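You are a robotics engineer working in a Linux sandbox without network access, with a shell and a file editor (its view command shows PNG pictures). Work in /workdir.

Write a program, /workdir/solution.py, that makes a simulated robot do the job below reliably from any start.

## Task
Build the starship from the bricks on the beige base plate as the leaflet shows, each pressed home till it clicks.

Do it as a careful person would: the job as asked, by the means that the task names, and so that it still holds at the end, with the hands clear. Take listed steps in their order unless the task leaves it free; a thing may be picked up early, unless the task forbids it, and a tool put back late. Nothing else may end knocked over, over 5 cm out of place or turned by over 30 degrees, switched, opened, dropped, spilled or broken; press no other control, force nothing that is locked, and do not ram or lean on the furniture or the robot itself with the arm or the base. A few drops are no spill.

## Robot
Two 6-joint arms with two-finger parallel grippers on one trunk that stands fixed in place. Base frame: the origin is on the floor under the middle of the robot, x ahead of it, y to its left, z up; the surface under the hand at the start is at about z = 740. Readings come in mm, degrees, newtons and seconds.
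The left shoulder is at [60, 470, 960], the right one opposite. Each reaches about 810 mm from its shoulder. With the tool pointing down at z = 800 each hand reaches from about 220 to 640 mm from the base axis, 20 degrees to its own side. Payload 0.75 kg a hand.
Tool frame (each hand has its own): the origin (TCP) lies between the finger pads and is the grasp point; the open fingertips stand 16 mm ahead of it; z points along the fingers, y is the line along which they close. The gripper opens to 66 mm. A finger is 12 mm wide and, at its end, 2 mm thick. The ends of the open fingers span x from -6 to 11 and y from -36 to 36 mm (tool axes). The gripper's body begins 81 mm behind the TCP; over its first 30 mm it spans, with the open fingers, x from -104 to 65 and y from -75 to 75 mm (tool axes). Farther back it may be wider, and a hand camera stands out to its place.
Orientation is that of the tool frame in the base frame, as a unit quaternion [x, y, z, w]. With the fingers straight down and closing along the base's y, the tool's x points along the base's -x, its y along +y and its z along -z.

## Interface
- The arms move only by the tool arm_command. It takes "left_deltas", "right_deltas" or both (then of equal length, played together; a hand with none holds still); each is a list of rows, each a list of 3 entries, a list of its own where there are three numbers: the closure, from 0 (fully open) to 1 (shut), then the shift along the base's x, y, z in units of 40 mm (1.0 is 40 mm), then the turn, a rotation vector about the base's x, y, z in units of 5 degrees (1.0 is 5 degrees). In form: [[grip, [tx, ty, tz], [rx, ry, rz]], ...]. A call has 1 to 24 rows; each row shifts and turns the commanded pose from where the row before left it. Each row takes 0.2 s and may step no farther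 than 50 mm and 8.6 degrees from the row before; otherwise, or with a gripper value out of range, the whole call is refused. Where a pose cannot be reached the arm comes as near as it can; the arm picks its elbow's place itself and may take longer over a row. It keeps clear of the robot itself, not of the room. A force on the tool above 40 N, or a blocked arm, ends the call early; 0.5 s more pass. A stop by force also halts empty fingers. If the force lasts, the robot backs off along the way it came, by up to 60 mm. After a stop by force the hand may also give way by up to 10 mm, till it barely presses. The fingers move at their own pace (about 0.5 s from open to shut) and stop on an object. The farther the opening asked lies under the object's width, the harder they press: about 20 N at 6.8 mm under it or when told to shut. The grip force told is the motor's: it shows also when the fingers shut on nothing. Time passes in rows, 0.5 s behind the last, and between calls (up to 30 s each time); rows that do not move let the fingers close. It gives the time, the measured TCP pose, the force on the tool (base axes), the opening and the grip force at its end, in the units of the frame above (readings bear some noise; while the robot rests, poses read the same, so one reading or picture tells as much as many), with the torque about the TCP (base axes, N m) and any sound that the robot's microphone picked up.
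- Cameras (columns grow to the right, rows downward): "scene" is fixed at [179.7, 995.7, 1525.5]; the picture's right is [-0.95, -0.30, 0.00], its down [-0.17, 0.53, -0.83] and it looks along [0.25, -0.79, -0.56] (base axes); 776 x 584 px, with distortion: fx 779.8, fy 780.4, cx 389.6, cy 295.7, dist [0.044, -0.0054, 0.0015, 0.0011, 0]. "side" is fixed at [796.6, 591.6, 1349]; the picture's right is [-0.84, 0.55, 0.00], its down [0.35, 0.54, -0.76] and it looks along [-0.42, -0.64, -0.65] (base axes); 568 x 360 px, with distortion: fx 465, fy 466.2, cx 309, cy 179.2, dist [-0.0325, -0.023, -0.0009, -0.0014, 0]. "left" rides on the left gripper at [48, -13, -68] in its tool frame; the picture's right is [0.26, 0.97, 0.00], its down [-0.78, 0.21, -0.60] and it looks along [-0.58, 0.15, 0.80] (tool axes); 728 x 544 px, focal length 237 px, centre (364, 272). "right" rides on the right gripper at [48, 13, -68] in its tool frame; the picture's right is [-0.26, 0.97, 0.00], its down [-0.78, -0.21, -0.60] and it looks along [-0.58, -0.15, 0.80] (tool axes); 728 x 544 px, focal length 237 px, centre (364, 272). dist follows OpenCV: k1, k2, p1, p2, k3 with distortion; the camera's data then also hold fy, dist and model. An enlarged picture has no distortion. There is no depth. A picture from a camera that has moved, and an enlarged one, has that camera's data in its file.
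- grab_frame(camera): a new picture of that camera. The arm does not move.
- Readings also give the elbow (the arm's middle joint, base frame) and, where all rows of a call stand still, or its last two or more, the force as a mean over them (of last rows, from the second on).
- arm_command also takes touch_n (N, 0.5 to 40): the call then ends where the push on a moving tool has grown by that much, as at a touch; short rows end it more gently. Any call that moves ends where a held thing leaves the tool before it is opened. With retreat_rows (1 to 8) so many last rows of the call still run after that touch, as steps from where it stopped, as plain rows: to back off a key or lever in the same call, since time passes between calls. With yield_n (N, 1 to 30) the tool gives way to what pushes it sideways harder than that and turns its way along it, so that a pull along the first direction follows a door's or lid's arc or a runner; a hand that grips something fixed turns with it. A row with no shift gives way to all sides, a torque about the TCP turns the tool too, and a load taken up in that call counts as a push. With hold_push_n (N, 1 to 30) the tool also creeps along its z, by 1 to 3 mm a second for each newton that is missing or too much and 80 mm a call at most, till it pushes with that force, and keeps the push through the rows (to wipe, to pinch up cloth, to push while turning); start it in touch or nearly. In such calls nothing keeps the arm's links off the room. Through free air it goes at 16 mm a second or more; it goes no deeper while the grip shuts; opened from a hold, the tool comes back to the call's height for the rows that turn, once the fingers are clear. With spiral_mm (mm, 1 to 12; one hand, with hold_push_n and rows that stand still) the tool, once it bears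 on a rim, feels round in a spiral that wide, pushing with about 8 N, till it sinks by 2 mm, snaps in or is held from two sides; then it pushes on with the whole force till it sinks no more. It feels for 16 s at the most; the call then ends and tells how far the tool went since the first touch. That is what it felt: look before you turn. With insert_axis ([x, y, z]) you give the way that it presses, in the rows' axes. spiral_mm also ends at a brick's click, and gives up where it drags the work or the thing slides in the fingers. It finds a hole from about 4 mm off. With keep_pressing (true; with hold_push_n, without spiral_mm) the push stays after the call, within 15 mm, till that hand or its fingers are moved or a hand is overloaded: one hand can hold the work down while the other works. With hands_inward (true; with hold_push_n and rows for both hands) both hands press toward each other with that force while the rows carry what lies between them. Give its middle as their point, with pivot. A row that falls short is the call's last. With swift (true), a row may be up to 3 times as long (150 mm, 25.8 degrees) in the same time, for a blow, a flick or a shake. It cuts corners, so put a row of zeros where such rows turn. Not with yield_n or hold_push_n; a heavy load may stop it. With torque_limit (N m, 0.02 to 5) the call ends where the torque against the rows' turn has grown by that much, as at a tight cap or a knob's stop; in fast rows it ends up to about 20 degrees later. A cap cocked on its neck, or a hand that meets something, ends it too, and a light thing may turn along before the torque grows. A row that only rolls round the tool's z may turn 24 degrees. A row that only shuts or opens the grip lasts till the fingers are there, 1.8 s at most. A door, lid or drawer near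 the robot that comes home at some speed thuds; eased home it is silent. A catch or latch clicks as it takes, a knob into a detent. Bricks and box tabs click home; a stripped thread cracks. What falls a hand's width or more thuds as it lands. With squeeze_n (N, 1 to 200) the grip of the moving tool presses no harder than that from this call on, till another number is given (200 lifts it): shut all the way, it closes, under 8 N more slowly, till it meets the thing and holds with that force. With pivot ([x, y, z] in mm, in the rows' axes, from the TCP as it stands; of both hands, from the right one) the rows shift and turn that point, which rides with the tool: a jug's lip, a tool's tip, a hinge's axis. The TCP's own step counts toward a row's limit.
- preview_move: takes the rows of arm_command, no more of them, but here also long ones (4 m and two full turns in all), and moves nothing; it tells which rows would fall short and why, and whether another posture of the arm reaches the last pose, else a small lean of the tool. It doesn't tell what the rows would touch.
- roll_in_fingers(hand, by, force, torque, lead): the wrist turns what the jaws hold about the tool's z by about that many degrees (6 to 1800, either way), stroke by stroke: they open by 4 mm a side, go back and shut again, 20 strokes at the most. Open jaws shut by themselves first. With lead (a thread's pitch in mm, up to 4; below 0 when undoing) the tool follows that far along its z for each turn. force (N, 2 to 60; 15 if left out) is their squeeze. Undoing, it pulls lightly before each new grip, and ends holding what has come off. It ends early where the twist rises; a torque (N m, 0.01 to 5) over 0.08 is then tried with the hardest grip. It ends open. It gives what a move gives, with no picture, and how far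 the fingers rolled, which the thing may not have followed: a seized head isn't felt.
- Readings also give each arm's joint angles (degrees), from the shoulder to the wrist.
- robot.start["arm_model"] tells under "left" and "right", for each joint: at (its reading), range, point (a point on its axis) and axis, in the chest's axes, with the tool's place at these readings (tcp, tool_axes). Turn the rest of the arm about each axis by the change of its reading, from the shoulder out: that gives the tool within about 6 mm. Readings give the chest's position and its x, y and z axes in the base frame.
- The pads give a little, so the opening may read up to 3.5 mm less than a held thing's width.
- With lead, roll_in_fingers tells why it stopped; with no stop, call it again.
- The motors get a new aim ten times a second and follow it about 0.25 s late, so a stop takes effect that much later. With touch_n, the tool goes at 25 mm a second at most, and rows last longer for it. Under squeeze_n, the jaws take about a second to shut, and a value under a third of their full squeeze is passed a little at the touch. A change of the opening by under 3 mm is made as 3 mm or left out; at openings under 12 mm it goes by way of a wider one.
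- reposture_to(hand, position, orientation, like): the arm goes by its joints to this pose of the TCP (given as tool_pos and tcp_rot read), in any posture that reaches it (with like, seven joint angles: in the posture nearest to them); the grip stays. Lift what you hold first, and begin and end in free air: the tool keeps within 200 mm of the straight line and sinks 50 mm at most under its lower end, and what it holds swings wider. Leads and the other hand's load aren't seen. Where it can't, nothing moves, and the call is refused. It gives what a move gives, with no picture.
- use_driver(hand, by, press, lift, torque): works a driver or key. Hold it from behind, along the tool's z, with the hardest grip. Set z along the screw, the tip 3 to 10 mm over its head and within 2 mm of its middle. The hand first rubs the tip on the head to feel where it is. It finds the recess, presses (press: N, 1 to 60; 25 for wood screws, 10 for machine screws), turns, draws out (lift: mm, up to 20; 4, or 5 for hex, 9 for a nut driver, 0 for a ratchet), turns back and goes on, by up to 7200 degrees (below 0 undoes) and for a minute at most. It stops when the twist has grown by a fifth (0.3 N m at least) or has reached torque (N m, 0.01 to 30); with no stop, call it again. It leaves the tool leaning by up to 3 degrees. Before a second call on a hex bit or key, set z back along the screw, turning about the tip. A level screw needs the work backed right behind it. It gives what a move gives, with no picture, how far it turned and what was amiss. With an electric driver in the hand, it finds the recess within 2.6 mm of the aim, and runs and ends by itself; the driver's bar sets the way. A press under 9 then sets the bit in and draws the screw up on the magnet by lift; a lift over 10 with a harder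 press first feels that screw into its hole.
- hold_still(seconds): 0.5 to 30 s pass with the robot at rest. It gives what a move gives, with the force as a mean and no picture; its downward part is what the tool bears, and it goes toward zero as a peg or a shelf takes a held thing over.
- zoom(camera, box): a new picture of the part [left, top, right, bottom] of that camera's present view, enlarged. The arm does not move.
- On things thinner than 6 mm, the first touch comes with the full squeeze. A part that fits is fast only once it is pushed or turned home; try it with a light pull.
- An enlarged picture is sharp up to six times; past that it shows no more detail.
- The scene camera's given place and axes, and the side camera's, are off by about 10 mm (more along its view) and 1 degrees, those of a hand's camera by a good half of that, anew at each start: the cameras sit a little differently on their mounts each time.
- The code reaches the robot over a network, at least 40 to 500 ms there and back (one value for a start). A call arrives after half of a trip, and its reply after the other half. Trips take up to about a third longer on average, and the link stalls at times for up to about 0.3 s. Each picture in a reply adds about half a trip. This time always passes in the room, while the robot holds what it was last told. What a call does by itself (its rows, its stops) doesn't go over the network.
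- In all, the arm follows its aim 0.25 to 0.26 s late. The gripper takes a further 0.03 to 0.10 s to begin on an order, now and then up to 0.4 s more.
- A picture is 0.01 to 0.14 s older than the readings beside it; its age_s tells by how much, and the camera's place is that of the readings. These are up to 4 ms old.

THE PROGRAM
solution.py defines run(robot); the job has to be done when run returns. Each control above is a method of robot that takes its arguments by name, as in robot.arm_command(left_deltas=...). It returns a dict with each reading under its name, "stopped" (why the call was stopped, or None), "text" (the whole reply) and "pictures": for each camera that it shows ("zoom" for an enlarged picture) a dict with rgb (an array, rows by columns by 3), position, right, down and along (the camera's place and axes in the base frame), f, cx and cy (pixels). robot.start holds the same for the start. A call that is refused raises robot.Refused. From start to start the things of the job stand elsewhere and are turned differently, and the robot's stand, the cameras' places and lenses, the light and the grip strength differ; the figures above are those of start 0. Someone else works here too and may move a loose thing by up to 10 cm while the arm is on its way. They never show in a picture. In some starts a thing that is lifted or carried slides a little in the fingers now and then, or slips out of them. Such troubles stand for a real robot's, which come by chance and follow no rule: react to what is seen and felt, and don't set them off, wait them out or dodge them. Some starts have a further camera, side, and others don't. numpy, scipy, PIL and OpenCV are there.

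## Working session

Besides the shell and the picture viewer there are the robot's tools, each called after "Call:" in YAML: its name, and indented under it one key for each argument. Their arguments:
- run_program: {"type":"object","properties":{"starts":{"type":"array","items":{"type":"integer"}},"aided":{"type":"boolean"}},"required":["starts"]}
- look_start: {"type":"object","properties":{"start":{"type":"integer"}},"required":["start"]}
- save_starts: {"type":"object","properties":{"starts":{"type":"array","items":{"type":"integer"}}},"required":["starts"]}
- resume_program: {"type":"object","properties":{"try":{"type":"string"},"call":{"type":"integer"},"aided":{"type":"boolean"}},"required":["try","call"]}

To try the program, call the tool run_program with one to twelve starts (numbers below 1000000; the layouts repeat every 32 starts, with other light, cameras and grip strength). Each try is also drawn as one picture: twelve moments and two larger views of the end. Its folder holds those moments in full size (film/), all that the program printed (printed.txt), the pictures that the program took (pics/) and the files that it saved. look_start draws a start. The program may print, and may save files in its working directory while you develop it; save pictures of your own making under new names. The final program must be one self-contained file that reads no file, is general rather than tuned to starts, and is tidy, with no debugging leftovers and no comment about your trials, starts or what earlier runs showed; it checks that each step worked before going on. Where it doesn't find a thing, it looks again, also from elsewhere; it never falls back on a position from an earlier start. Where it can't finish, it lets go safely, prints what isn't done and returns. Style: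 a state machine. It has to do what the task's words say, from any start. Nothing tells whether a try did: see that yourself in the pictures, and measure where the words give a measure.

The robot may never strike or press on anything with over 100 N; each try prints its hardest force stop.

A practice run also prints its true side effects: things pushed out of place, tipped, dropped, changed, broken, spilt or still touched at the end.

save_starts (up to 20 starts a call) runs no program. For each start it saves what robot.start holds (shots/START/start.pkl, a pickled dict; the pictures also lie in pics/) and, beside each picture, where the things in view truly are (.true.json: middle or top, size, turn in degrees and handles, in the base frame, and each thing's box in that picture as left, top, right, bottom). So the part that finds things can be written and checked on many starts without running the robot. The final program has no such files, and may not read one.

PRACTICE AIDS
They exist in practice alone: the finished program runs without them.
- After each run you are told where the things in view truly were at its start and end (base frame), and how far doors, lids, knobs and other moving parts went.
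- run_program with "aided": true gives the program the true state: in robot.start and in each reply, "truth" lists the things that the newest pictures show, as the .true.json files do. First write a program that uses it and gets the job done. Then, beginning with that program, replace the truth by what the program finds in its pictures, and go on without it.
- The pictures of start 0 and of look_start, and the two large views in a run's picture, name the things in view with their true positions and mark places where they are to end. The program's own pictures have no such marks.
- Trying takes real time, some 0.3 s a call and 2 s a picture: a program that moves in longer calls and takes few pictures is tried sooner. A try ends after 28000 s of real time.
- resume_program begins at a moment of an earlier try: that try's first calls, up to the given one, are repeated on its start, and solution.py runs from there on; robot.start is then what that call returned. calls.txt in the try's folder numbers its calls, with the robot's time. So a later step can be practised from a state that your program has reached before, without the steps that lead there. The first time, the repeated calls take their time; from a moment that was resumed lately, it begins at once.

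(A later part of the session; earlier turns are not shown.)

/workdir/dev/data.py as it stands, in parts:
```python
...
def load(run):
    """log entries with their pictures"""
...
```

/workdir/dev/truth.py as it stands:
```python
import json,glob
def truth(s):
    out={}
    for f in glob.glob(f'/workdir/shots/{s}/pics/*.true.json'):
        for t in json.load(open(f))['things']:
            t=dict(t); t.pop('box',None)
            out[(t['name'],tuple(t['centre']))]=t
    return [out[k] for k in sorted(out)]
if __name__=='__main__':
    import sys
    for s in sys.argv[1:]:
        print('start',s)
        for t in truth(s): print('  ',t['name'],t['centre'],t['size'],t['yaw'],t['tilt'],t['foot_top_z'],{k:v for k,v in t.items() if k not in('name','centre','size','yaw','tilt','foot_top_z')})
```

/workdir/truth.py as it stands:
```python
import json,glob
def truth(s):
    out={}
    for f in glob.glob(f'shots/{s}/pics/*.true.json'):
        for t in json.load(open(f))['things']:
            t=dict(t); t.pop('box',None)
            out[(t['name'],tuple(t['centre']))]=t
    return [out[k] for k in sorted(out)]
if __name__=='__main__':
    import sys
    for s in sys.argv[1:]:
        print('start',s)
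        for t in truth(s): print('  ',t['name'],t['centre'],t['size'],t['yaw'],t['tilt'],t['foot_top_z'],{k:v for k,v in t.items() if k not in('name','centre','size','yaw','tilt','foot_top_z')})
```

```bash
cd /workdir && cat src/c_picture.py dev/env.py dev/base0.py dev/kin0.py dev/data.py
```

```text
# ---------------------------------------------------------------------------
# Pictures, and fitting shapes to their edges
# ---------------------------------------------------------------------------


def sample(image, spots):
    """Values of the image at an array (..., 2) of pixel places; zero outside."""
    flat = np.float32(spots).reshape(-1, 2)
    rows = np.pad(flat, ((0, -len(flat) % 512 + 512), (0, 0))).reshape(-1, 512, 2)
    values = cv2.remap(image, rows, None, cv2.INTER_LINEAR, borderMode=cv2.BORDER_CONSTANT)
    return values.reshape(-1, *image.shape[2:])[:len(flat)].reshape(*spots.shape[:-1], *image.shape[2:])


class Picture:
    """An image with its pinhole camera; 'free' marks the pixels that show the scene."""

    def __init__(self, rgb, focal, centre, camera, free=None):
        self.rgb, self.focal, self.centre, self.camera = rgb, focal, np.array(centre, float), camera
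        self.size = np.array(rgb.shape[1::-1])
        self.free = np.ones(rgb.shape[:2], np.uint8) if free is None else free
        self._slopes = None

    @property
    def eye(self):
        return self.camera[:3, 3]

    def matrix(self):
        return np.array([[self.focal, 0, self.centre[0]], [0, self.focal, self.centre[1]], [0, 0, 1]])

    def project(self, points):
        local = apply(inverse(self.camera), points)
        return local[..., :2] / np.maximum(local[..., 2:], 1e-3) * self.focal + self.centre

    def ray(self, pixel):
        flat = (np.asarray(pixel, float) - self.centre) / self.focal
        return np.concatenate([flat, np.ones_like(flat[..., :1])], -1) @ self.camera[:3, :3].T

    def on_level(self, pixel, height):
        ray = self.ray(pixel)
        return self.eye + ray * (height - self.eye[2]) / ray[..., 2:]

    def shows(self, points):
        return sample(self.free, self.project(points)) > 0

    def scale_at(self, point):
        """Pixels per mm at a point."""
        return self.focal / max(apply(inverse(self.camera), point)[2], 1.0)

    def redrawn(self, camera, focal, centre, size, scale):
        """The view from the same eye with other axes and another lens; scale is new pixels per old pixel."""
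        new = Picture(np.zeros((size[1], size[0], 3), np.float32), focal, centre, camera)
        warp = new.matrix() @ camera[:3, :3].T @ self.camera[:3, :3] @ np.linalg.inv(self.matrix())
        source = np.float32(self.rgb)
        if scale < 0.9:
            source = cv2.GaussianBlur(source, (0, 0), 0.45 / scale)
        new.rgb = cv2.warpPerspective(source, warp, size, flags=cv2.INTER_CUBIC, borderMode=cv2.BORDER_REPLICATE)
        new.free = cv2.warpPerspective(self.free, warp, size, flags=cv2.INTER_NEAREST)
        return new

    def aimed(self, point, radius, scale):
        """A cut-out that looks straight at a point, so many mm around it, at so many pixels per mm."""
        rotation = turn_onto(self.camera[:3, 2], unit(point - self.eye)) @ self.camera[:3, :3]
        half = int(radius * scale)
        return self.redrawn(pose(rotation, self.eye), scale * np.linalg.norm(point - self.eye), (half, half),
                            (2 * half + 1, 2 * half + 1), scale / self.scale_at(point))

    def slopes(self):
        """The colour gradients along columns and rows, in units of the picture's grain."""
        if self._slopes is None:
            smooth = cv2.GaussianBlur(np.float32(self.rgb), (0, 0), 1.0)
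            slopes = [cv2.Sobel(smooth, cv2.CV_32F, *order, scale=1 / 8) for order in ((1, 0), (0, 1))]
            slopes = [g - cv2.GaussianBlur(np.clip(g, -1.5, 1.5), (0, 0), 4) for g in slopes]
            size = np.sqrt((slopes[0] ** 2 + slopes[1] ** 2).sum(2))[self.free > 0]
            grain = max(np.percentile(size, 35), 0.25) if size.size else 1.0
            self._slopes = [g / grain for g in slopes]
        return self._slopes

    def edge_strength(self, spots, normals):
        """How sharply the colour changes along the normals, and not across them. spots: (n, steps, 3, 2)."""
        gx, gy = (sample(g, spots).mean(2) for g in self.slopes())
        nx, ny = normals[:, 0, None, None], normals[:, 1, None, None]
        along, across = ((gx * nx + gy * ny) ** 2).sum(2), ((gy * nx - gx * ny) ** 2).sum(2)
        return np.sqrt(np.maximum(along - 2 * across, 0))


def belief(strength):
    """From 0 (grain) to 1 (surely an edge)."""
    return strength ** 2 / (strength ** 2 + 9)


def visible_edges(picture, parts, where, blockers=()):
    """Edge points of a group of (solid, pose in the group) that the picture shows, in the group's frame."""
    eye = apply(inverse(where), picture.eye)
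    others = [(s, inverse(p), 0.0) for s, p in parts] + [(s, inverse(p) @ where, m) for s, p, m in blockers]
    found = []
    for index, (solid, local) in enumerate(parts):
        points, tangents, weights, detail = solid.edges(apply(inverse(local), eye))
        points, tangents = apply(local, points), tangents @ local[:3, :3].T
        keep = picture.shows(apply(where, points))
        for k, (other, into, margin) in enumerate(others):
            if k != index and keep.any():
                keep[keep] = ~other.hides(apply(into, eye), apply(into, points[keep]), margin)
        found.append((points[keep], tangents[keep], weights[keep], detail[keep], np.full(keep.sum(), index)))
    return [np.concatenate(column) for column in zip(*found)]


def search_edges(picture, points, tangents, reach):
    """For each point: its pixel, the edge's normal, and the offset and belief of the best edge within reach."""
    pixels = picture.project(points)
    along = unit(picture.project(points + 0.1 * tangents) - pixels)
    normals = np.c_[-along[:, 1], along[:, 0]]
    steps = np.arange(-np.ceil(reach) - 1, np.ceil(reach) + 2)
    spots = (pixels[:, None, None] + steps[None, :, None, None] * normals[:, None, None]
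             + np.array([-1.5, 0, 1.5])[None, None, :, None] * along[:, None, None])
    strength = picture.edge_strength(spots, normals)
    before, here, after = strength[:, :-2], strength[:, 1:-1], strength[:, 2:]
    offsets = steps[1:-1] + (0.5 * (after - before) / np.maximum(2 * here - before - after, 1e-6)).clip(-0.5, 0.5)
    beliefs = belief(here) * (here >= before) * (here >= after)
    best = (beliefs * here ** 0.15 * np.exp(-(offsets / reach) ** 2)).argmax(1)
    rows = np.arange(len(points))
    return pixels, normals, offsets[rows, best], beliefs[rows, best]


def pixel_rates(picture, points, normals):
    """How far each point moves along its normal in the picture per mm of shift along the outer axes."""
    local = apply(inverse(picture.camera), points)
    rates = np.c_[normals, -(normals * local[:, :2]).sum(1) / local[:, 2]] * picture.focal / local[:, 2:]
    return rates @ picture.camera[:3, :3].T


@dataclass
class Fit:
    pose: np.ndarray
    score: float = -1e9     # mm of edge found, less a toll for what is missing
    share: float = 0.0      # part of all edges that is found
    outline: float = 0.0    # the same for the bodies' own edges, without studs
    by_part: dict = field(default_factory=dict)


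def rate_pose(picture, parts, where, blockers=(), slack=0.25):
    """How well the edges of the parts, at this pose, lie on edges in the picture."""
    points, tangents, weights, detail, owner = visible_edges(picture, parts, where, blockers)
    if len(points) < 8:
        return Fit(where)
    reach = max(1.2, slack * picture.scale_at(where[:3, 3]))
    _, _, offsets, beliefs = search_edges(picture, apply(where, points), tangents @ where[:3, :3].T, 1.5 * reach)
    found = beliefs * np.exp(-0.5 * (offsets / reach) ** 2)

    def share(chosen):
        return (weights * found)[chosen].sum() / max(weights[chosen].sum(), 1e-6)

    by_part = {k: (share(owner == k), weights[owner == k].sum()) for k in np.unique(owner)}
    return Fit(where, (weights * (found - 0.4)).sum(), share(owner >= 0), share(~detail), by_part)


def fit_pose(picture, parts, where, spread, reaches, blockers=(), prior=None):
    """Moves a group of solids till its edges lie on the picture's.

    spread: how far (mm, degrees; six numbers or a stiffness matrix) the pose may be from the prior.
    reaches: how far, in mm, edges are looked for in each round.
    """
    prior = where if prior is None else prior
    stiffness = np.diag(1 / np.square(spread)) if np.ndim(spread) == 1 else spread
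    scale = picture.scale_at(where[:3, 3])
    for reach in reaches:
        local, tangents, weights, _, _ = visible_edges(picture, parts, where, blockers)
        if len(local) < 8:
            return Fit(where)
        reach, points = max(1.5, reach * scale), apply(where, local)
        _, normals, offsets, beliefs = search_edges(picture, points, tangents @ where[:3, :3].T, reach)
        rates = pixel_rates(picture, points, normals)
        jacobian = np.c_[rates, np.radians(np.cross(points - where[:3, 3], rates))]
        step, drift = np.zeros(6), difference(where, prior)
        for tolerance in reach * np.array([0.7, 0.4, 0.25, 0.2]):
            misfit = (offsets - jacobian @ step) / max(tolerance, 0.5)
            trust = weights * beliefs ** 2 / (1 + misfit ** 2) ** 2 / max(1.0, 0.4 * reach) ** 2
            step = np.linalg.solve(jacobian.T * trust @ jacobian + stiffness,
                                   jacobian.T @ (trust * offsets) - stiffness @ drift)
        where = nudged(where, step)
    return rate_pose(picture, parts, where, blockers)


class EdgeMaps:
    """A picture's edges, sorted by direction and widened, for trying many poses at once."""
    DIRECTIONS = 12

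    def __init__(self, picture, widen, reach):
        self.picture, self.reach = picture, reach
        gx, gy = picture.slopes()
        xx, xy, yy = (gx * gx).sum(2), (gx * gy).sum(2), (gy * gy).sum(2)
        maps = []
        for a in np.arange(self.DIRECTIONS) * np.pi / self.DIRECTIONS:
            along = xx * np.cos(a) ** 2 + 2 * xy * np.cos(a) * np.sin(a) + yy * np.sin(a) ** 2
            found = belief(np.sqrt(np.maximum(along - 5 * (xx + yy - along), 0))).astype(np.float32)
            if widen > 1:
                found = cv2.dilate(found, np.ones((widen, widen), np.uint8))
            found = (cv2.GaussianBlur(found, (0, 0), 0.7) - 0.4) * picture.free
            maps.append(np.pad(found, reach))
        self.windows = np.lib.stride_tricks.sliding_window_view(np.array(maps), (2 * reach + 1,) * 2, axis=(1, 2))

    def scores(self, points, tangents, weights):
        """The score of these edge points for each shift of up to 'reach' pixels."""
        pixels = self.picture.project(points)
        along = self.picture.project(points + 0.1 * tangents) - pixels
        direction = np.round(np.arctan2(along[:, 0], -along[:, 1]) / np.pi * self.DIRECTIONS).astype(int)
        pixels = np.round(pixels).astype(int)
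        inside = ((pixels >= 0) & (pixels < self.picture.size)).all(1)
        windows = self.windows[direction[inside] % self.DIRECTIONS, pixels[inside, 1], pixels[inside, 0]]
        return np.tensordot(np.float32(weights[inside]), windows, 1)

    def best_shift(self, points, tangents, weights):
        scores = self.scores(points, tangents, weights)
        row, column = np.unravel_index(scores.argmax(), scores.shape)
        return scores[row, column], np.array([column, row]) - self.reach

import glob, pickle, json, time, sys, os
for _f in sorted(glob.glob('/workdir/src/*.py')): exec(compile(open(_f).read(),_f,'exec'))
from data import load
from mont import mont
from truth import truth
np.set_printoptions(precision=2,suppress=True,linewidth=170)
def campose(c):
    return pose(Rotation.from_matrix(np.array([c['right'],c['down'],c['along']]).T).as_matrix(),c['position'])
def pic_of(e):
    c=e['cam']; return Picture(cv2.imread(e['file'])[...,::-1].copy(),c['f'],(c['cx']-0.5,c['cy']-0.5),campose(c))
def reading(e):
    h=e['side']; return pose(Rotation.from_quat(e['last'][h+'_tcp_rot']).as_matrix(),e['last'][h+'_tool_pos'])
def draw(pic,parts,where,im=None,col=(255,0,255),blockers=(),gain=1):
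    if im is None: im=np.clip(np.float32(pic.rgb[...,::-1])*gain,0,255).astype(np.uint8).copy()
    P=visible_edges(pic,parts,where,blockers)[0]
    for u in pic.project(apply(where,P)):
        x,y=np.round(u).astype(int)
        if 0<=x<im.shape[1] and 0<=y<im.shape[0]: im[y,x]=col; im[y,min(x+1,im.shape[1]-1)]=col
    return im
import time, pickle
import numpy as np, cv2
from scipy.spatial.transform import Rotation as Rot
np.set_printoptions(precision=2,suppress=True,linewidth=150)
def rotv(v): return Rot.from_rotvec(v).as_matrix()
def logr(R): return Rot.from_matrix(R).as_rotvec()
def pose(R,p):
    T=np.eye(4); T[:3,:3]=R; T[:3,3]=p; return T
def toolR(heading,tilt=0):
    h=np.radians(heading)
    return rotv([0,0,h])@rotv([0,-np.radians(tilt),0])@np.diag([-1.,1,-1])
class Arm:
    def __init__(s,robot,side):
        s.r=robot; s.side=side; s.last=robot.start; s.cmd=s.read(); s.grip=0.; s.log=[]
    def read(s):
        return pose(Rot.from_quat(s.last[s.side+'_tcp_rot']).as_matrix(),s.last[s.side+'_tool_pos'])
    def rows(s,rows,**kw):
        t=time.time()
        s.last=s.r.arm_command(**{s.side+'_deltas':rows},**kw)
        s.dt=time.time()-t
        return s.last
    def go(s,T,grip=None,step=40,still=0,**kw):
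        if grip is not None: s.grip=grip
        d=T[:3,3]-s.cmd[:3,3]; w=np.degrees(logr(T[:3,:3]@s.cmd[:3,:3].T))
        n=max(1,int(np.ceil(max(np.linalg.norm(d)/step,np.linalg.norm(w)/8))))
        rows=[[s.grip,list(d/n/40),list(w/n/5)]]*n+[[s.grip,[0,0,0],[0,0,0]]]*still
        while rows:
            s.rows(rows[:24],**kw); rows=rows[24:]
        s.cmd=T.copy()
        return s.last
    def shift(s,d,**kw):
        T=s.cmd.copy(); T[:3,3]+=d; return s.go(T,**kw)
    def show(s,tag=''):
        T=s.read(); L=s.last; h=s.side
        print(tag,'t',L['time'],'pos',T[:3,3],'err',T[:3,3]-s.cmd[:3,3],np.degrees(logr(T[:3,:3]@s.cmd[:3,:3].T)),'F',L[h+'_force'],'w',L[h+'_grip_width'],L[h+'_grip_force'],'q',L[h+'_joint angles'],L['stopped'],{k:v for k,v in L.items() if not k.startswith(('left','right','chest','te','ti','tr','pic','stop'))},'dt %.2f'%s.dt)
    def zoom(s,box,tag=''):
        t=time.time()
        r=s.r.zoom(camera=s.side,box=[int(b) for b in box]) if box is not None else s.r.grab_frame(camera=s.side)
        p=dict(list(r['pictures'].values())[0]); p.pop('rgb')
        s.log.append(dict(tag=tag,cmd=s.cmd.copy(),last={k:v for k,v in s.last.items() if k not in('pictures','text')},cam=p))
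        print('pic',tag,'dt %.2f'%(time.time()-t))
        return list(r['pictures'].values())[0]
    def save(s): pickle.dump(s.log,open(s.side+'_log.pkl','wb'))
class Chain:
    """Forward and inverse kinematics of one arm."""
    USED=[0,1,3,4,5,6]
    def __init__(s,start,side):
        m=start['arm_model'][side]; u=s.USED
        s.at=np.array(m['at'])[u]; s.range=np.array(m['range'])[u]
        s.point=np.array(m['point'])[u]+start['chest position']
        s.axis=np.array(m['axis'])[u]; s.axis/=np.linalg.norm(s.axis,axis=1)[:,None]
        s.home=pose(Rot.from_matrix(np.array(m['tool_axes']).T).as_matrix(),np.add(m['tcp'],start['chest position']))
        s.shoulder,s.elbow,s.wrist=s.point[1],s.point[2],s.point[4]
        s.upper=np.linalg.norm(s.elbow-s.shoulder); s.fore=np.linalg.norm(s.wrist-s.elbow)
        s.wrist_in_tool=s.home[:3,:3].T@(s.wrist-s.home[:3,3])
    def fk(s,q,jac=False):
        T=np.eye(4); cols=[]
        for a,p,d in zip(s.axis,s.point,np.radians(q-s.at)):
            cols.append((T[:3,:3]@a,T[:3,:3]@p+T[:3,3]))
            R=rotv(a*d); T=T@pose(R,p-R@p)
        T=T@s.home
        if not jac: return T
        return T,np.array([np.r_[np.cross(a,T[:3,3]-p)*np.pi/180,a] for a,p in cols]).T
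    def solve(s,T,q,n=20):
        q=np.array(q,float)
        for _ in range(n):
            F,J=s.fk(q,True)
            e=np.r_[T[:3,3]-F[:3,3],np.degrees(logr(T[:3,:3]@F[:3,:3].T))]
            if np.abs(e).max()<1e-3: break
            d=np.linalg.solve(J.T@J+1e-4*np.eye(6),J.T@e); q+=d*min(1,20/np.abs(d).max())
        return q,np.abs(e).max()
import pickle, glob, cv2, numpy as np
def load(run):
    """log entries with their pictures"""
    import json
    fs=[f for f in sorted(glob.glob(run+'/pics/*.png')) if not f.split('/')[-1].startswith('000')]
    js={f:json.load(open(f[:-3]+'json')) for f in fs}
    out=[]
    for h in('left','right'):
        try: L=pickle.load(open(f'{run}/{h}_log.pkl','rb'))
        except FileNotFoundError: continue
        for e in L:
            c=e['cam']; e['side']=h
            m=[f for f,j in js.items() if np.allclose(j['position'],c['position']) and j['cx']==c['cx'] and j['cy']==c['cy'] and j['age_s']==c['age_s']]
            e['file']=m[0]; del js[m[0]]; out.append(e)
    return out
```

View /workdir/leaflet.png

```text
read_image /workdir/leaflet.png failed: ret.returncode=1, ret.stderr=b'convert: the picture is 4200x2970 pixels; each side may be at most 4096\n'
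```

View /workdir/start0/pics/000_scene.png

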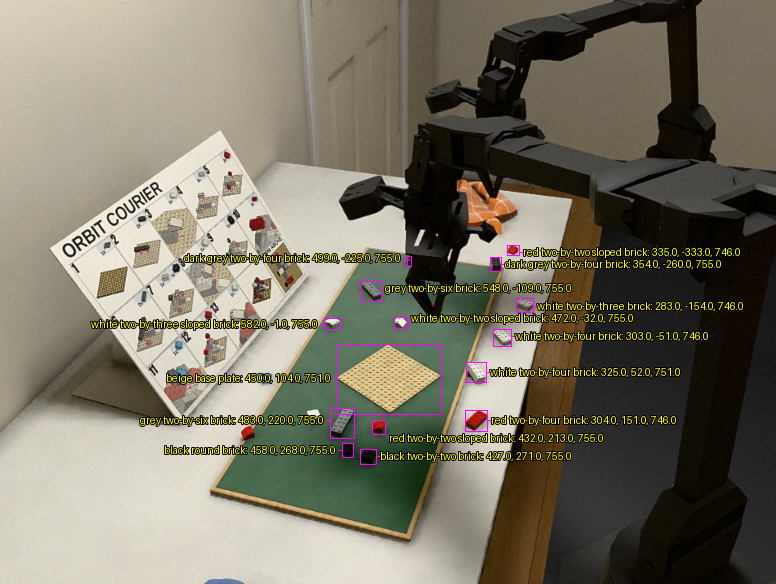

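```bash
cd /workdir && python3 -c "
import cv2
im=cv2.imread('leaflet.png'); cv2.imwrite('/tmp/leaf.png',cv2.resize(im,None,fx=0.4,fy=0.4,interpolation=cv2.INTER_AREA))"; cat dev/fing1.py dev/err2.py dev/plate1.py dev/mont.py dev/truth.py
```

```text
from env import *
S=[0,1,2,9,11,13,15,17,18,21,26,31]
Ln=38
def lines(g,w):
    xa,xb,t,fa,fb,fo,fi=g; out=[]
    for sg in(1,-1):
        y=lambda d: sg*(w/2+d)
        A=np.array([xa,y(0),16]);B=np.array([xb,y(0),16]);C=np.array([xb,y(t),16])
        A2=np.array([xa-fa*Ln*1.6,y(fi*Ln*1.6),16-Ln*1.6]);B2=np.array([xb+fb*Ln*.7,y(fi*Ln*.7),16-Ln*.7]);C2=np.array([xb+fb*Ln,y(t+fo*Ln),16-Ln])
        for k,(a,b,n) in enumerate(((A,B,12),(B,C,2),(A,A2,30),(C,C2,24),(B,B2,8))):
            for u in (np.arange(n)+.5)/n: out.append([*(a+u*(b-a)),*unit(b-a),sg,k])
    return np.array(out)
g=np.array([-6,6,1.5,0.2,0.35,0.35,0])
D={}
for s in S:
    L=load(f'../runs/006_start{s}')
    for h in('left','right'):
        E=[e for e in L if e['tag']=='finger' and e['side']==h][:2]
        pics=[]
        for e in E:
            p=pic_of(e); p.camera=inverse(reading(e))@p.camera; p.rgb=255*(p.rgb/255.)**.7; pics.append((p,e['last'][h+'_grip_width']))
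        # coarse
        sh=np.array(list(itertools.product(np.arange(-18,19,1.5),repeat=3)))
        tot=0
        for p,w in pics:
            em=EdgeMaps(p,5,0); M=em.windows[...,0,0]; l=lines(g,w); l=l[(l[:,2]>2)&(l[:,7]!=4)]
            px=p.project(l[:,:3]); al=p.project(l[:,:3]+.1*l[:,3:6])-px
            d=np.round(np.arctan2(al[:,0],-al[:,1])/np.pi*12).astype(int)%12
            u=np.round(p.project(l[None,:,:3]+sh[:,None])).astype(int)
            ok=((u>=0)&(u<p.size)).all(2); u=u.clip(0,p.size-1)
            tot=tot+(M[d[None],u[...,1],u[...,0]]*ok).sum(1)
        D[s,h]=dict(pics=pics,x=np.r_[sh[tot.argmax()],0,0,0])
def pts(g,x,w):
    l=lines(g,w); T=nudged(np.eye(4),x); return apply(T,l[:,:3]),l[:,3:6]@T[:3,:3].T,l
keys=list(D); N=len(keys)
for it,reach in enumerate([14,12,10,8,8,6,6,4,4,3,3,2,2]):
    H=np.zeros((7+6*N,)*2); b=np.zeros(7+6*N); allr=[]
    for i,k in enumerate(keys):
        d=D[k]; rr=[]
        for p,w in d['pics']:
            P,T,l=pts(g,d['x'],w); px,n,off,bel=search_edges(p,P,T,reach); bel=bel*p.shows(P)
            if it<4: bel=bel*(l[:,2]>16-10*(it+2))
            J=np.zeros((len(P),13))
            for j in range(13):
                z=np.r_[g,d['x']]; z[j]+=1e-3
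                J[:,j]=((p.project(pts(z[:7],z[7:],w)[0])-px)*n).sum(1)/1e-3
            W=bel**2/(1+(off/(reach*.5))**2); idx=np.r_[0:7,7+6*i:13+6*i]
            H[np.ix_(idx,idx)]+=J.T*W@J; b[idx]+=J.T@(W*off); rr.append(np.abs(off)[bel>.7])
        pr=1/np.array([6,6,6,.6,.6,.6])**2; ii=np.arange(7+6*i,13+6*i); H[ii,ii]+=pr; b[ii]-=pr*d['x']; d['r']=np.concatenate(rr)
    H[:7,:7]+=np.eye(7)*1e-3
    dx=np.linalg.solve(H,b); g=g+dx[:7]
    for i,k in enumerate(keys): D[k]['x']=D[k]['x']+dx[7+6*i:13+6*i]
print(g.round(3).tolist())
for k in keys: print(k,D[k]['x'],len(D[k]['r']),D[k]['r'].mean().round(2))
ims=[]
for k in keys[4:8]:
    p,w=D[k]['pics'][1]; im=p.rgb[...,::-1].astype(np.uint8).copy()
    for u in p.project(pts(g,D[k]['x'],w)[0]): cv2.circle(im,tuple(np.round(u).astype(int).tolist()),1,(255,0,255),-1)
    ims.append(im)
mont(ims,'/tmp/a.png',2,1)
pickle.dump((g,{k:D[k]['x'] for k in keys}),open('/tmp/fing.pkl','wb'))
from env import *
rotv=lambda v:turn(np.degrees(v)); logr=lambda R:np.radians(turn_of(R)); Rot=Rotation
exec(open('kin0.py').read())
out=pickle.load(open('/tmp/plate1.pkl','rb'))
for s in out:
    R=[r for r in out[s] if r['o']>0.78]
    if s==31: R=[r for r in R if np.allclose(r['W'],R[-1]['W'])]
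    h=R[0]['e']['side']; c=Chain(pickle.load(open(f'../shots/{s}/start.pkl','rb')),h)
    Q=[c.solve(reading(r['e']),np.array(r['e']['last'][h+'_joint angles'])[c.USED])[0] for r in R]
    QC=[c.solve(r['e']['cmd'],q)[0] for r,q in zip(R,Q)]
    def res(x,full=False):
        o=[]
        for r,q in zip(R,Q):
            M=reading(r['e']); mount=inverse(M)@campose(r['e']['cam'])
            tool=c.fk(q+x[:6]); cam=tool@nudged(mount,x[6:12])
            true=nudged(r['W'],[x[12],x[13],x[14],0,0,x[15]])@inverse(r['co'])
            d=difference(true@inverse(mount),cam@inverse(mount))
            rad=turn(-Z*heading_of(M[:3,3]-c.shoulder))
            o.append(np.r_[rad@d[:3],rad@d[3:]])
        o=np.array(o)
        if full: return o
        return np.r_[(o/[.5,.5,.5,.2,.2,.2]).ravel(),x/np.r_[[3]*6,[6]*3,[1]*3,.4,.4,.4,.4]]
    f=least_squares(res,np.zeros(16),loss='soft_l1'); o=res(f.x,True)
    print(s,h,len(R),'dq',f.x[:6],'mount',f.x[6:12],'rms',o.std(0))
    if s in(13,26):
        for a,q,qc in zip(o,Q,QC): print('    ',a,q.round(),qc-q)
from env import *
S=[0,1,2,9,11,13,15,17,18,21,26,31]
out={}
def finger_free(pic):
    g=cv2.GaussianBlur(pic.rgb,(0,0),2).max(2)
    pic.free=cv2.erode((g>38).astype(np.uint8),np.ones((7,7),np.uint8))
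for s in S:
    L=[e for e in load(f'../runs/006_start{s}') if e['tag']=='plate']
    ims=[];res=[];corr=np.eye(4)
    L.sort(key=lambda e:-e['cmd'][2,3])
    for e in L:
        t=[t for t in e['last']['truth'] if 'base' in t['name']][0]
        W=pose(turn(Z*t['yaw']),[t['centre'][0],t['centre'][1],752.2])
        pic=pic_of(e); finger_free(pic); t0=time.time()
        parts=[(PLATE,np.eye(4))]
        if not res:
            v=pic.aimed(W[:3,3],120,2); em=EdgeMaps(v,3,70); best=[]
            for yaw in range(-8,9,2):
              for dz in (-10,0,10):
                w=nudged(W,[0,0,dz,0,0,yaw]); p,tg,wt,d,_=visible_edges(v,parts,w)
                k=~d; sc,sh=em.best_shift(apply(w,p[k]),tg[k]@w[:3,:3].T,wt[k])
                Rr=turn_onto(v.ray(v.centre),v.ray(v.centre+sh)); best.append((sc,pose(Rr,v.eye)@pose(None,-v.eye)@w))
            best.sort(key=lambda b:-b[0])
            f=max((fit_pose(pic,parts,b[1],[20]*3+[5]*3,[3,2,1.5,1,.6,.4]) for b in best[:4]),key=lambda f:f.score)
        else:
            w=pic.camera@corr@inverse(pic.camera)@W
            c=[fit_pose(pic,parts,shifted(w,w[:3,:3]@[a,b,0]),[20]*3+[5]*3,[3,2,2,1.5,1,.6,.4]) for a,b in((0,0),(4,0),(0,4),(4,4))]
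            f=max(c,key=lambda f:f.score)
        for it in range(3):
            f=max((rate_pose(pic,parts,shifted(f.pose,f.pose[:3,:3]@[a,b,0])) for a in(-8,0,8) for b in (-8,0,8)),key=lambda f:f.score)
        f=fit_pose(pic,parts,f.pose,[20]*3+[5]*3,[1,.6,.4,.4])
        if f.share>.5: corr=inverse(pic.camera)@f.pose@inverse(W)@pic.camera
        res.append(dict(e=e,W=W,co=inverse(pic.camera)@f.pose,f=f.share,o=f.outline)); ims.append(draw(pic,parts,f.pose))
    print(s,np.array([r['f'] for r in res]),np.array([r['o'] for r in res]).min(),'%.2f'%(time.time()-t0))
    out[s]=res
    if s==13: mont(ims[::4],'/tmp/a.png',2,1)
pickle.dump(out,open('/tmp/plate1.pkl','wb'))
import sys, cv2, numpy as np
def mont(ims,out,cols=2,scale=1.0,labels=None):
    ims=[cv2.imread(i) if isinstance(i,str) else i for i in ims]
    h=max(i.shape[0] for i in ims); w=max(i.shape[1] for i in ims)
    h=int(h*scale); w=int(w*scale)
    rows=(len(ims)+cols-1)//cols
    W=np.zeros((rows*h,cols*w,3),np.uint8)
    for k,i in enumerate(ims):
        i=cv2.resize(i,None,fx=scale,fy=scale,interpolation=cv2.INTER_AREA if scale<1 else cv2.INTER_CUBIC)[:h,:w].copy()
        if labels: cv2.putText(i,str(labels[k]),(3,13),0,0.45,(0,0,0),3); cv2.putText(i,str(labels[k]),(3,13),0,0.45,(0,255,255),1)
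        W[(k//cols)*h:(k//cols)*h+i.shape[0],(k%cols)*w:(k%cols)*w+i.shape[1]]=i
    cv2.imwrite(out,W)
if __name__=='__main__':
    mont(sys.argv[4:],sys.argv[1],int(sys.argv[2]),float(sys.argv[3]),[f.split('/')[-1] for f in sys.argv[4:]])
import json,glob
def truth(s):
    out={}
    for f in glob.glob(f'/workdir/shots/{s}/pics/*.true.json'):
        for t in json.load(open(f))['things']:
            t=dict(t); t.pop('box',None)
            out[(t['name'],tuple(t['centre']))]=t
    return [out[k] for k in sorted(out)]
if __name__=='__main__':
    import sys
    for s in sys.argv[1:]:
        print('start',s)
        for t in truth(s): print('  ',t['name'],t['centre'],t['size'],t['yaw'],t['tilt'],t['foot_top_z'],{k:v for k,v in t.items() if k not in('name','centre','size','yaw','tilt','foot_top_z')})
```

View /tmp/leaf.png

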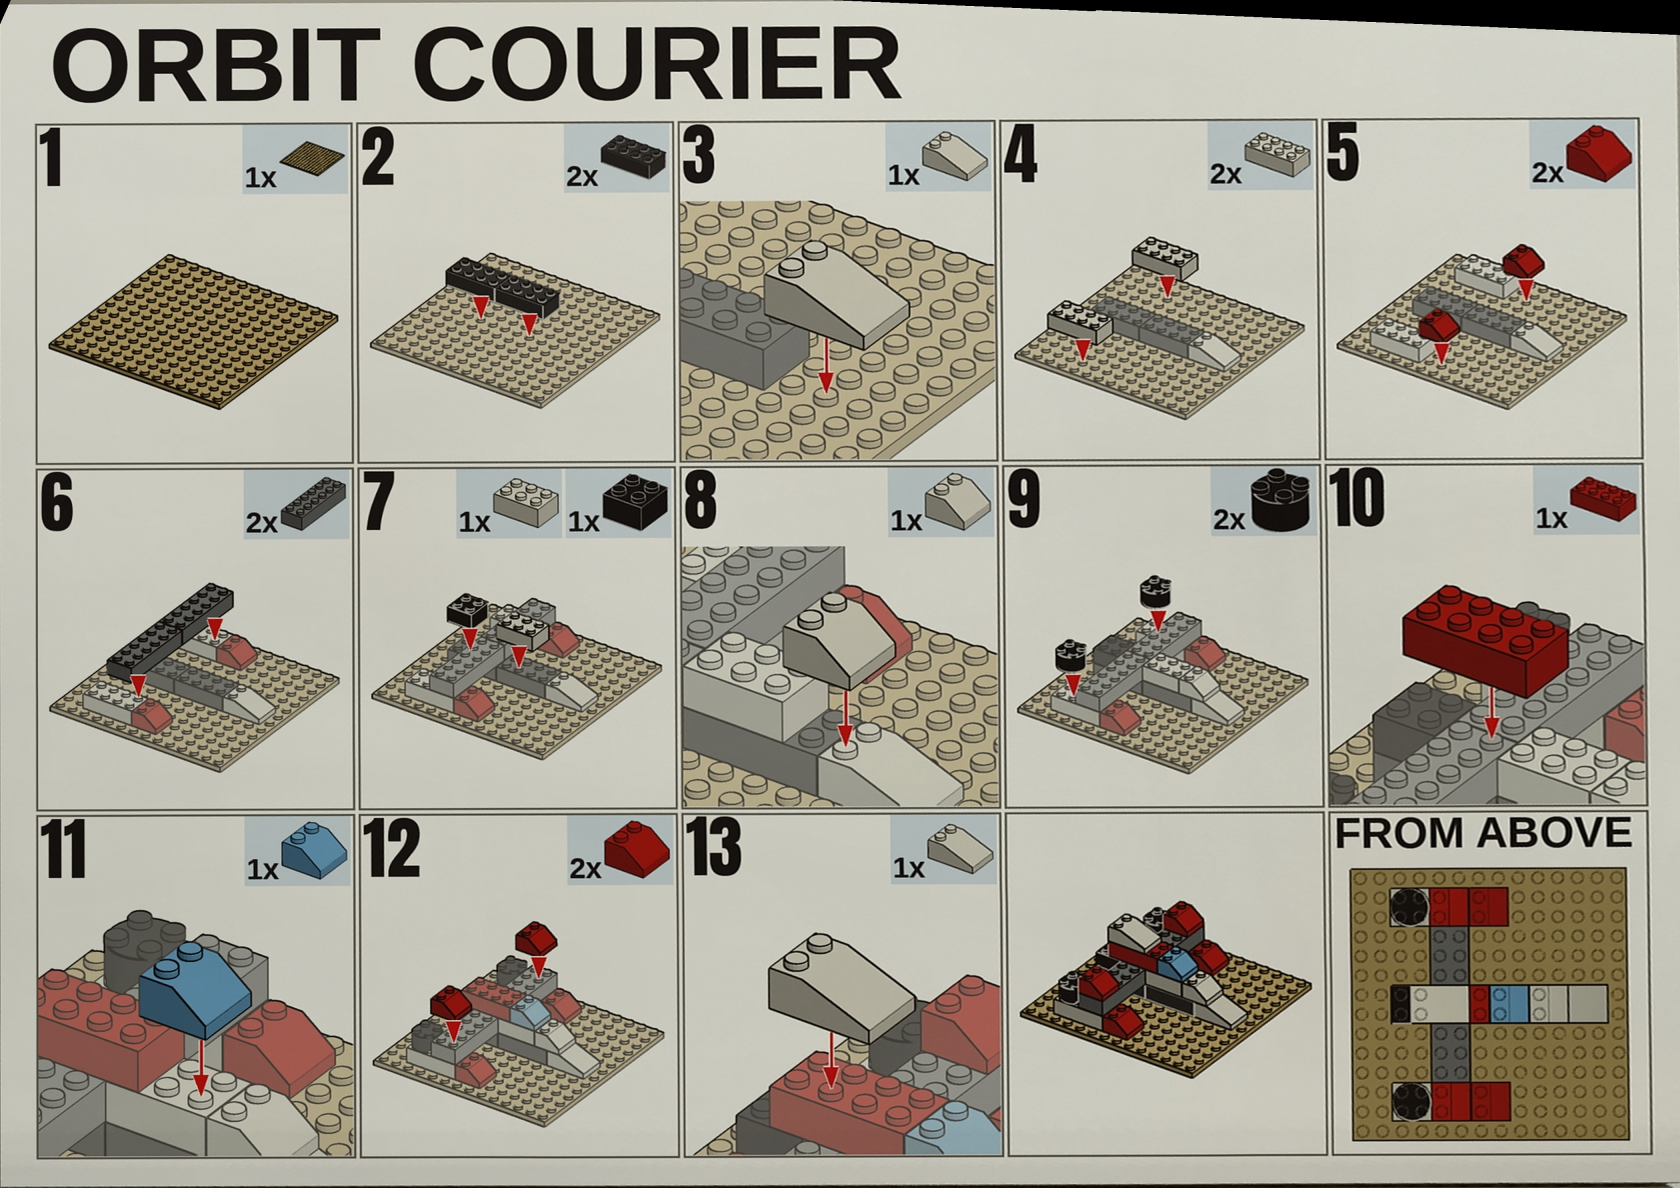

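```bash
cd /workdir && cat dev/coll.py dev/ident.py dev/id2.py; ls runs/006_start0 runs/006_start0/pics | head -120; cat shots/0/pics/000_scene.true.json | head -60
```

```text
def need_tilt(sh,p,hd):
    for t in range(0,50,2):
        w=p-toolR(hd,t)[:,2]*200
        if np.linalg.norm(w-sh)<592: return t
    return None
def run(robot):
    rng=np.random.default_rng(int(robot.start['left_tool_pos'][0]*10))
    A={h:Arm(robot,h) for h in('left','right')}
    sh={'left':np.array([60,470,960.]),'right':np.array([60,-470,960.])}
    truth=robot.start['truth']
    def radial(h,p): return np.degrees(np.arctan2(p[1]-sh[h][1],p[0]-sh[h][0]))
    def park(h): A[h].go(pose(toolR(0),[300,380*(1 if h=='left' else -1),1000]))
    for h in A: park(h)
    for h,a in A.items():
        sg=1 if h=='left' else -1
        a.go(pose(toolR(-sg*20,-8),[420,sg*170,1020]))
        a.zoom(None,'survey')
        for y in (0,120):
            for x in (0,162,324,486): a.zoom([x,y,x+242,y+181],'surveyz')
        a.go(pose(toolR(-sg*20,0),[420,sg*200,900]))
        for g in (0,0.4,0.75,1):
            a.shift([0,0,0],grip=g,still=3); a.zoom([164,172,564,471],'finger')
        a.grip=0; park(h)
    P=np.array([t for t in a.last['truth'] if 'base' in t['name']][0]['centre'],float)
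    h=min(sh,key=lambda h:np.linalg.norm(P-sh[h])); a=A[h]
    n=0
    while n<14:
        p=P+[rng.uniform(-40,40),rng.uniform(-40,40),rng.choice([45,55,80,140])]
        hd=radial(h,p)+rng.uniform(-60,60); t=need_tilt(sh[h],p,hd)
        if t is None or t>30: continue
        t+=rng.uniform(0,8); n+=1
        a.go(pose(toolR(hd,t),p),grip=0.3); a.zoom([164,10,564,309],'plate')
    a.grip=0; a.shift([0,0,100]); park(h)
    for h,a in A.items():
        L=[t for t in a.last['truth'] if 'base' not in t['name'] and h==min(sh,key=lambda h:np.linalg.norm(t['centre']-sh[h]))]
        L.sort(key=lambda t:radial(h,t['centre']))
        for b in L:
            p=np.array(b['centre'],float); hd=radial(h,p); t=need_tilt(sh[h],p+[0,0,30],hd)
            R=toolR(hd,t); q=p-R[:,2]*75; q[2]=max(q[2],820)
            a.go(pose(R,q)); a.zoom([264,105,464,254],'brick')
            a.log[-1]['brick']=b
        a.shift([0,0,100]); park(h); a.save()
def run(robot):
    a=Arm(robot,'right'); c=Chain(robot.start,'right'); log=[]
    def rec(tag): log.append((tag,a.cmd.copy(),{k:v for k,v in a.last.items() if k not in('text','pictures','truth')}))
    def repo(T):
        a.last=robot.reposture_to(hand='right',position=list(T[:3,3]),orientation=list(Rot.from_matrix(T[:3,:3]).as_quat())); a.cmd=T.copy()
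    rec('start')
    for p,hd,t in (([460,-60,830],45,10),([400,-250,830],10,0)):
        T=pose(toolR(hd,t),p); repo(T); rec('repo')
        q0=c.solve(T,np.array(a.last['right_joint angles'])[c.USED])[0]
        w=np.array([.5,1,1,1,1,1])
        for o in list(np.arange(1,7)*.4)+list(2.4-np.arange(1,13)*.4)+list(-2.4+np.arange(1,9)*.4):
            a.go(c.fk(q0+o*w)); rec('step')
        for o in (2.4,-2.4):
            a.go(c.fk(q0+o*w)); rec('big')
            for i in range(3): a.shift([0,0,0]); rec('wait')
    pickle.dump(log,open('ident.pkl','wb'))
from env import *
rotv=lambda v:turn(np.degrees(v)); logr=lambda R:np.radians(turn_of(R)); Rot=Rotation
exec(open('kin0.py').read())
for s in (6,7,13):
    c=Chain(pickle.load(open(f'../shots/{s}/start.pkl','rb')),'right')
    A=[];B=[]
    for i,(tag,cmd,l) in enumerate(pickle.load(open(f'../runs/007_start{s}/ident.pkl','rb'))):
        qr=np.array(l['right_joint angles'])[c.USED]; M=pose(Rot.from_quat(l['right_tcp_rot']).as_matrix(),l['right_tool_pos'])
        T,J=c.fk(qr,True); W=np.diag(1/np.array([.04]*3+[.05]*3))
        q=qr+np.linalg.solve(J.T@W@W@J+np.eye(6)/.04**2,J.T@W@W@difference(M,T))
        qc=c.solve(cmd,q)[0]
        Jr=J.copy(); Jr[:3]*=180/np.pi/1000
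        tau=Jr.T@np.r_[l['right_force'],l['right_ft_torque']]
        A.append(qc-q);B.append(tau)
        if tag=='repo': q0=qc
        if s==6 and 0<i<37: print(tag,l['time'],'%.1f'%(qc-q0)[1],'c-q',qc-q,'tau',tau)
        elif tag in('big','wait') and i%4==1: print(s,tag,qc-q)
    A=np.array(A)[1:];B=np.array(B)[1:]
    print(s,'k Nm/deg',np.array([np.polyfit(A[:,j],B[:,j],1) for j in range(6)]).T.round(3))
runs/006_start0:
calls.txt
film
film.png
left_log.pkl
pics
printed.txt
right_log.pkl
solution.py

runs/006_start0/pics:
000_left.json
000_left.png
000_right.json
000_right.png
000_scene.json
000_scene.png
000_side.json
000_side.png
005_left.json
005_left.png
006_zoom.json
006_zoom.png
007_zoom.json
007_zoom.png
008_zoom.json
008_zoom.png
009_zoom.json
009_zoom.png
010_zoom.json
010_zoom.png
011_zoom.json
011_zoom.png
012_zoom.json
012_zoom.png
013_zoom.json
013_zoom.png
017_zoom.json
017_zoom.png
019_zoom.json
019_zoom.png
021_zoom.json
021_zoom.png
024_zoom.json
024_zoom.png
027_right.json
027_right.png
028_zoom.json
028_zoom.png
029_zoom.json
029_zoom.png
030_zoom.json
030_zoom.png
032_zoom.json
032_zoom.png
033_zoom.json
033_zoom.png
034_zoom.json
034_zoom.png
035_zoom.json
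035_zoom.png
036_zoom.json
036_zoom.png
039_zoom.json
039_zoom.png
042_zoom.json
042_zoom.png
044_zoom.json
044_zoom.png
046_zoom.json
046_zoom.png
050_zoom.json
050_zoom.png
052_zoom.json
052_zoom.png
055_zoom.json
055_zoom.png
057_zoom.json
057_zoom.png
059_zoom.json
059_zoom.png
062_zoom.json
062_zoom.png
064_zoom.json
064_zoom.png
066_zoom.json
066_zoom.png
069_zoom.json
069_zoom.png
071_zoom.json
071_zoom.png
074_zoom.json
074_zoom.png
076_zoom.json
076_zoom.png
078_zoom.json
078_zoom.png
081_zoom.json
081_zoom.png
086_zoom.json
086_zoom.png
088_zoom.json
088_zoom.png
090_zoom.json
090_zoom.png
092_zoom.json
092_zoom.png
095_zoom.json
095_zoom.png
097_zoom.json
097_zoom.png
102_zoom.json
102_zoom.png
104_zoom.json
104_zoom.png
106_zoom.json
106_zoom.png
109_zoom.json
109_zoom.png
111_zoom.json
{"time_s": 0.0, "things": [{"name": "beige base plate", "centre": [450.0, 104.0, 751.0], "size": [112.0, 112.0, 5.0], "yaw": 63.0, "tilt": 0, "foot_top_z": [749.0, 754.0], "box": [337, 344, 441, 414]}, {"name": "dark grey two-by-four brick", "centre": [354.0, -260.0, 755.0], "size": [32.0, 16.0, 11.0], "yaw": -74.0, "tilt": 0, "foot_top_z": [749.0, 760.0], "box": [490, 257, 501, 271]}, {"name": "dark grey two-by-four brick", "centre": [499.0, -225.0, 755.0], "size": [32.0, 16.0, 11.0], "yaw": 4.0, "tilt": 0, "foot_top_z": [749.0, 760.0], "box": [407, 256, 411, 266]}, {"name": "white two-by-three sloped brick", "centre": [582.0, -1.0, 755.0], "size": [24.0, 16.0, 11.0], "yaw": -33.0, "tilt": 0, "foot_top_z": [749.0, 760.0], "box": [324, 318, 340, 329]}, {"name": "white two-by-four brick", "centre": [325.0, 52.0, 751.0], "size": [32.0, 16.0, 11.0], "yaw": 133.0, "tilt": 19, "foot_top_z": [740.0, 761.0], "box": [466, 362, 486, 382]}, {"name": "white two-by-four brick", "centre":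 [303.0, -51.0, 746.0], "size": [32.0, 16.0, 11.0], "yaw": 133.0, "tilt": 0, "foot_top_z": [740.0, 751.0], "box": [493, 329, 511, 346]}, {"name": "red two-by-two sloped brick", "centre": [432.0, 213.0, 755.0], "size": [16.0, 16.0, 11.0], "yaw": 6.0, "tilt": 0, "foot_top_z": [749.0, 760.0], "box": [372, 420, 385, 434]}, {"name": "red two-by-two sloped brick", "centre": [335.0, -333.0, 746.0], "size": [16.0, 16.0, 11.0], "yaw": 66.0, "tilt": 0, "foot_top_z": [740.0, 751.0], "box": [507, 245, 519, 255]}, {"name": "grey two-by-six brick", "centre": [548.0, -109.0, 755.0], "size": [48.0, 16.0, 11.0], "yaw": -44.0, "tilt": 0, "foot_top_z": [749.0, 760.0], "box": [361, 281, 381, 301]}, {"name": "grey two-by-six brick", "centre": [483.0, 220.0, 755.0], "size": [48.0, 16.0, 11.0], "yaw": 87.0, "tilt": 0, "foot_top_z": [749.0, 760.0], "box": [330, 408, 354, 438]}, {"name": "black two-by-two brick", "centre": [427.0, 271.0, 755.0], "size": [16.0, 16.0, 11.0], "yaw": -90.0, "tilt": 0, "foot_top_z": [749.0, 760.0], "box": [360, 449, 376, 464]}, {"name": "white two-by-three brick", "centre": [283.0, -154.0, 746.0], "size": [24.0, 16.0, 11.0], "yaw": 157.0, "tilt": 0, "foot_top_z": [740.0, 751.0], "box": [516, 298, 533, 312]}, {"name": "white two-by-two sloped brick", "centre": [472.0, -32.0, 755.0], "size": [16.0, 16.0, 11.0], "yaw": 172.0, "tilt": 0, "foot_top_z": [749.0, 760.0], "box": [394, 317, 407, 328]}, {"name": "black round brick", "centre": [468.0, -151.0, 755.0], "size": [16.0, 16.0, 11.0], "yaw": 102.0, "tilt": 0, "foot_top_z": [749.0, 760.0]}, {"name": "black round brick", "centre": [458.0, 268.0, 755.0], "size": [16.0, 16.0, 11.0], "yaw": 19.0, "tilt": 0, "foot_top_z": [749.0, 760.0], "box": [342, 443, 353, 457]}, {"name": "red two-by-four brick", "centre": [304.0, 151.0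, 746.0], "size": [32.0, 16.0, 11.0], "yaw": -113.0, "tilt": 0, "foot_top_z": [740.0, 751.0], "box": [465, 410, 487, 431]}]}
```

```bash
cd /workdir && python3 -c "
import pickle,numpy as np
np.set_printoptions(precision=3,suppress=True,linewidth=160)
s=pickle.load(open('shots/0/start.pkl','rb'))
for h in('left','right'):
    m=s['arm_model'][h]
    for k,v in m.items(): print(h,k,np.array(v).tolist())
print([k for k in s])
"; python3 -c "
import pickle,numpy as np
np.set_printoptions(precision=2,suppress=True,linewidth=160)
g,x=pickle.load(open('/tmp/fing.pkl','rb')); print(g)
for k,v in x.items(): print(k,v)
"; head -20 runs/007_start6/calls.txt
```

```text
left at [40.22, 6.31, 0.0, 93.48, 0.03, 81.11, 40.03]
left range [[-175.0, 175.0], [-104.0, 70.0], [0.0, 0.0], [2.0, 178.0], [-175.0, 175.0], [-105.0, 126.0], [-175.0, 175.0]]
left point [[60.0, 470.0, -48.0], [60.0, 470.0, 0.0], [60.0, 470.0, 0.0], [130.4, 410.5, 291.6], [280.9, 283.2, 257.6], [356.1, 219.6, 240.6], [354.8, 220.6, 135.9]]
left axis [[0.0, 0.0, -1.0], [0.6457, 0.7636, 0.0], [0.0, 0.0, 0.0], [0.6457, 0.7636, 0.0], [-0.7525, 0.6363, 0.17], [0.6456, 0.7637, -0.0005], [0.0123, -0.0097, 0.9999]]
left slides [False, False, False, False, False, False, False]
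left tcp [353.7, 221.6, 40.9]
left tool_axes [[-0.9999, 0.0023, 0.0116], [0.0024, 1.0, 0.0097], [-0.0115, 0.0097, -0.9999]]
right at [53.02, 21.36, 0.0, 70.89, 0.13, 88.73, 52.68]
right range [[-175.0, 175.0], [-104.0, 70.0], [0.0, 0.0], [2.0, 178.0], [-175.0, 175.0], [-105.0, 126.0], [-175.0, 175.0]]
right point [[60.0, -470.0, -48.0], [60.0, -470.0, 0.0], [60.0, -470.0, 0.0], [159.1, -338.4, 257.7], [279.3, -178.8, 249.9], [339.4, -99.0, 246.0], [338.1, -100.2, 141.2]]
right axis [[0.0, 0.0, 1.0], [-0.7988, 0.6016, 0.0], [0.0, 0.0, 0.0], [-0.7988, 0.6016, 0.0], [0.6011, 0.7982, -0.0391], [-0.7988, 0.6016, 0.0023], [-0.0121, -0.0122, -0.9999]]
right slides [False, False, False, False, False, False, False]
right tcp [337.1, -101.4, 46.3]
right tool_axes [[-0.9999, -0.005, 0.0114], [-0.0052, 0.9999, -0.0121], [-0.0113, -0.0122, -0.9999]]
['stopped', 'text', 'time', 'left_tool_pos', 'left_tcp_rot', 'left_force', 'left_ft_torque', 'left_grip_width', 'left_grip_force', 'left_joint angles', 'left_elbow', 'right_tool_pos', 'right_tcp_rot', 'right_force', 'right_ft_torque', 'right_grip_width', 'right_grip_force', 'right_joint angles', 'right_elbow', 'chest position', 'chest axes', 'pictures', 'arm_model']
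[-2.17  7.82  1.61  0.36  0.2   0.45  0.1 ]
(0, 'left') [ 0.55  7.01 -1.41  0.3   0.77 -0.04]
(0, 'right') [-0.99 -2.82  5.27 -0.01  0.24  0.2 ]
(1, 'left') [-6.49  3.56  6.38 -1.   -0.28 -0.31]
(1, 'right') [-0.14 -1.61  0.78  0.08 -0.1  -0.09]
(2, 'left') [-2.27 -1.8   9.26 -0.04  0.21  0.38]
(2, 'right') [-4.1  -3.98  5.25  0.14 -0.25  0.02]
(9, 'left') [-4.43 -1.46  0.94  0.7   0.07  0.13]
(9, 'right') [ 0.4   4.88 -2.67 -0.13  0.38 -0.11]
(11, 'left') [ 0.1  -4.94  7.16  0.28  0.26  0.08]
(11, 'right') [-0.79  5.1  11.03 -0.9  -0.54 -0.15]
(13, 'left') [-3.41  2.65 -8.56  0.4  -1.06 -0.1 ]
(13, 'right') [-9.8  -1.25  0.62 -0.1  -1.28  0.07]
(15, 'left') [ 4.37 -0.21 -4.04 -0.08  0.13  0.05]
(15, 'right') [-1.87  3.9   3.2  -0.42 -0.2  -0.21]
(17, 'left') [-5.73  2.16  8.94 -0.7  -0.7   0.02]
(17, 'right') [10.95  2.69  0.07 -0.05  0.43 -0.45]
(18, 'left') [ 5.57 -1.55 -4.78 -0.06 -0.1   0.43]
(18, 'right') [-10.61  -2.31  11.39   0.09  -0.49  -0.37]
(21, 'left') [ 5.19  1.22 -7.01 -0.2  -0.05 -0.32]
(21, 'right') [ 2.08  1.89 -8.25 -0.26  0.17  0.52]
(26, 'left') [6.41 2.69 4.29 0.07 0.48 0.47]
(26, 'right') [-5.97  0.09  7.22 -0.42 -0.78 -0.29]
(31, 'left') [ 5.19  3.99  1.22 -0.27  0.59  0.21]
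(31, 'right') [15.66  6.71 -8.04  0.27  0.13 -0.68]
1 1.5 s reposture_to
2 2.3 s arm_command
3 3.1 s arm_command
4 3.8 s arm_command
5 4.6 s arm_command
6 5.6 s arm_command
7 6.3 s arm_command
8 7.1 s arm_command
9 7.9 s arm_command
10 8.6 s arm_command
11 9.4 s arm_command
12 10.2 s arm_command
13 11.1 s arm_command
14 11.9 s arm_command
15 12.7 s arm_command
16 13.4 s arm_command
17 14.2 s arm_command
18 14.9 s arm_command
19 15.7 s arm_command
20 16.5 s arm_command
```

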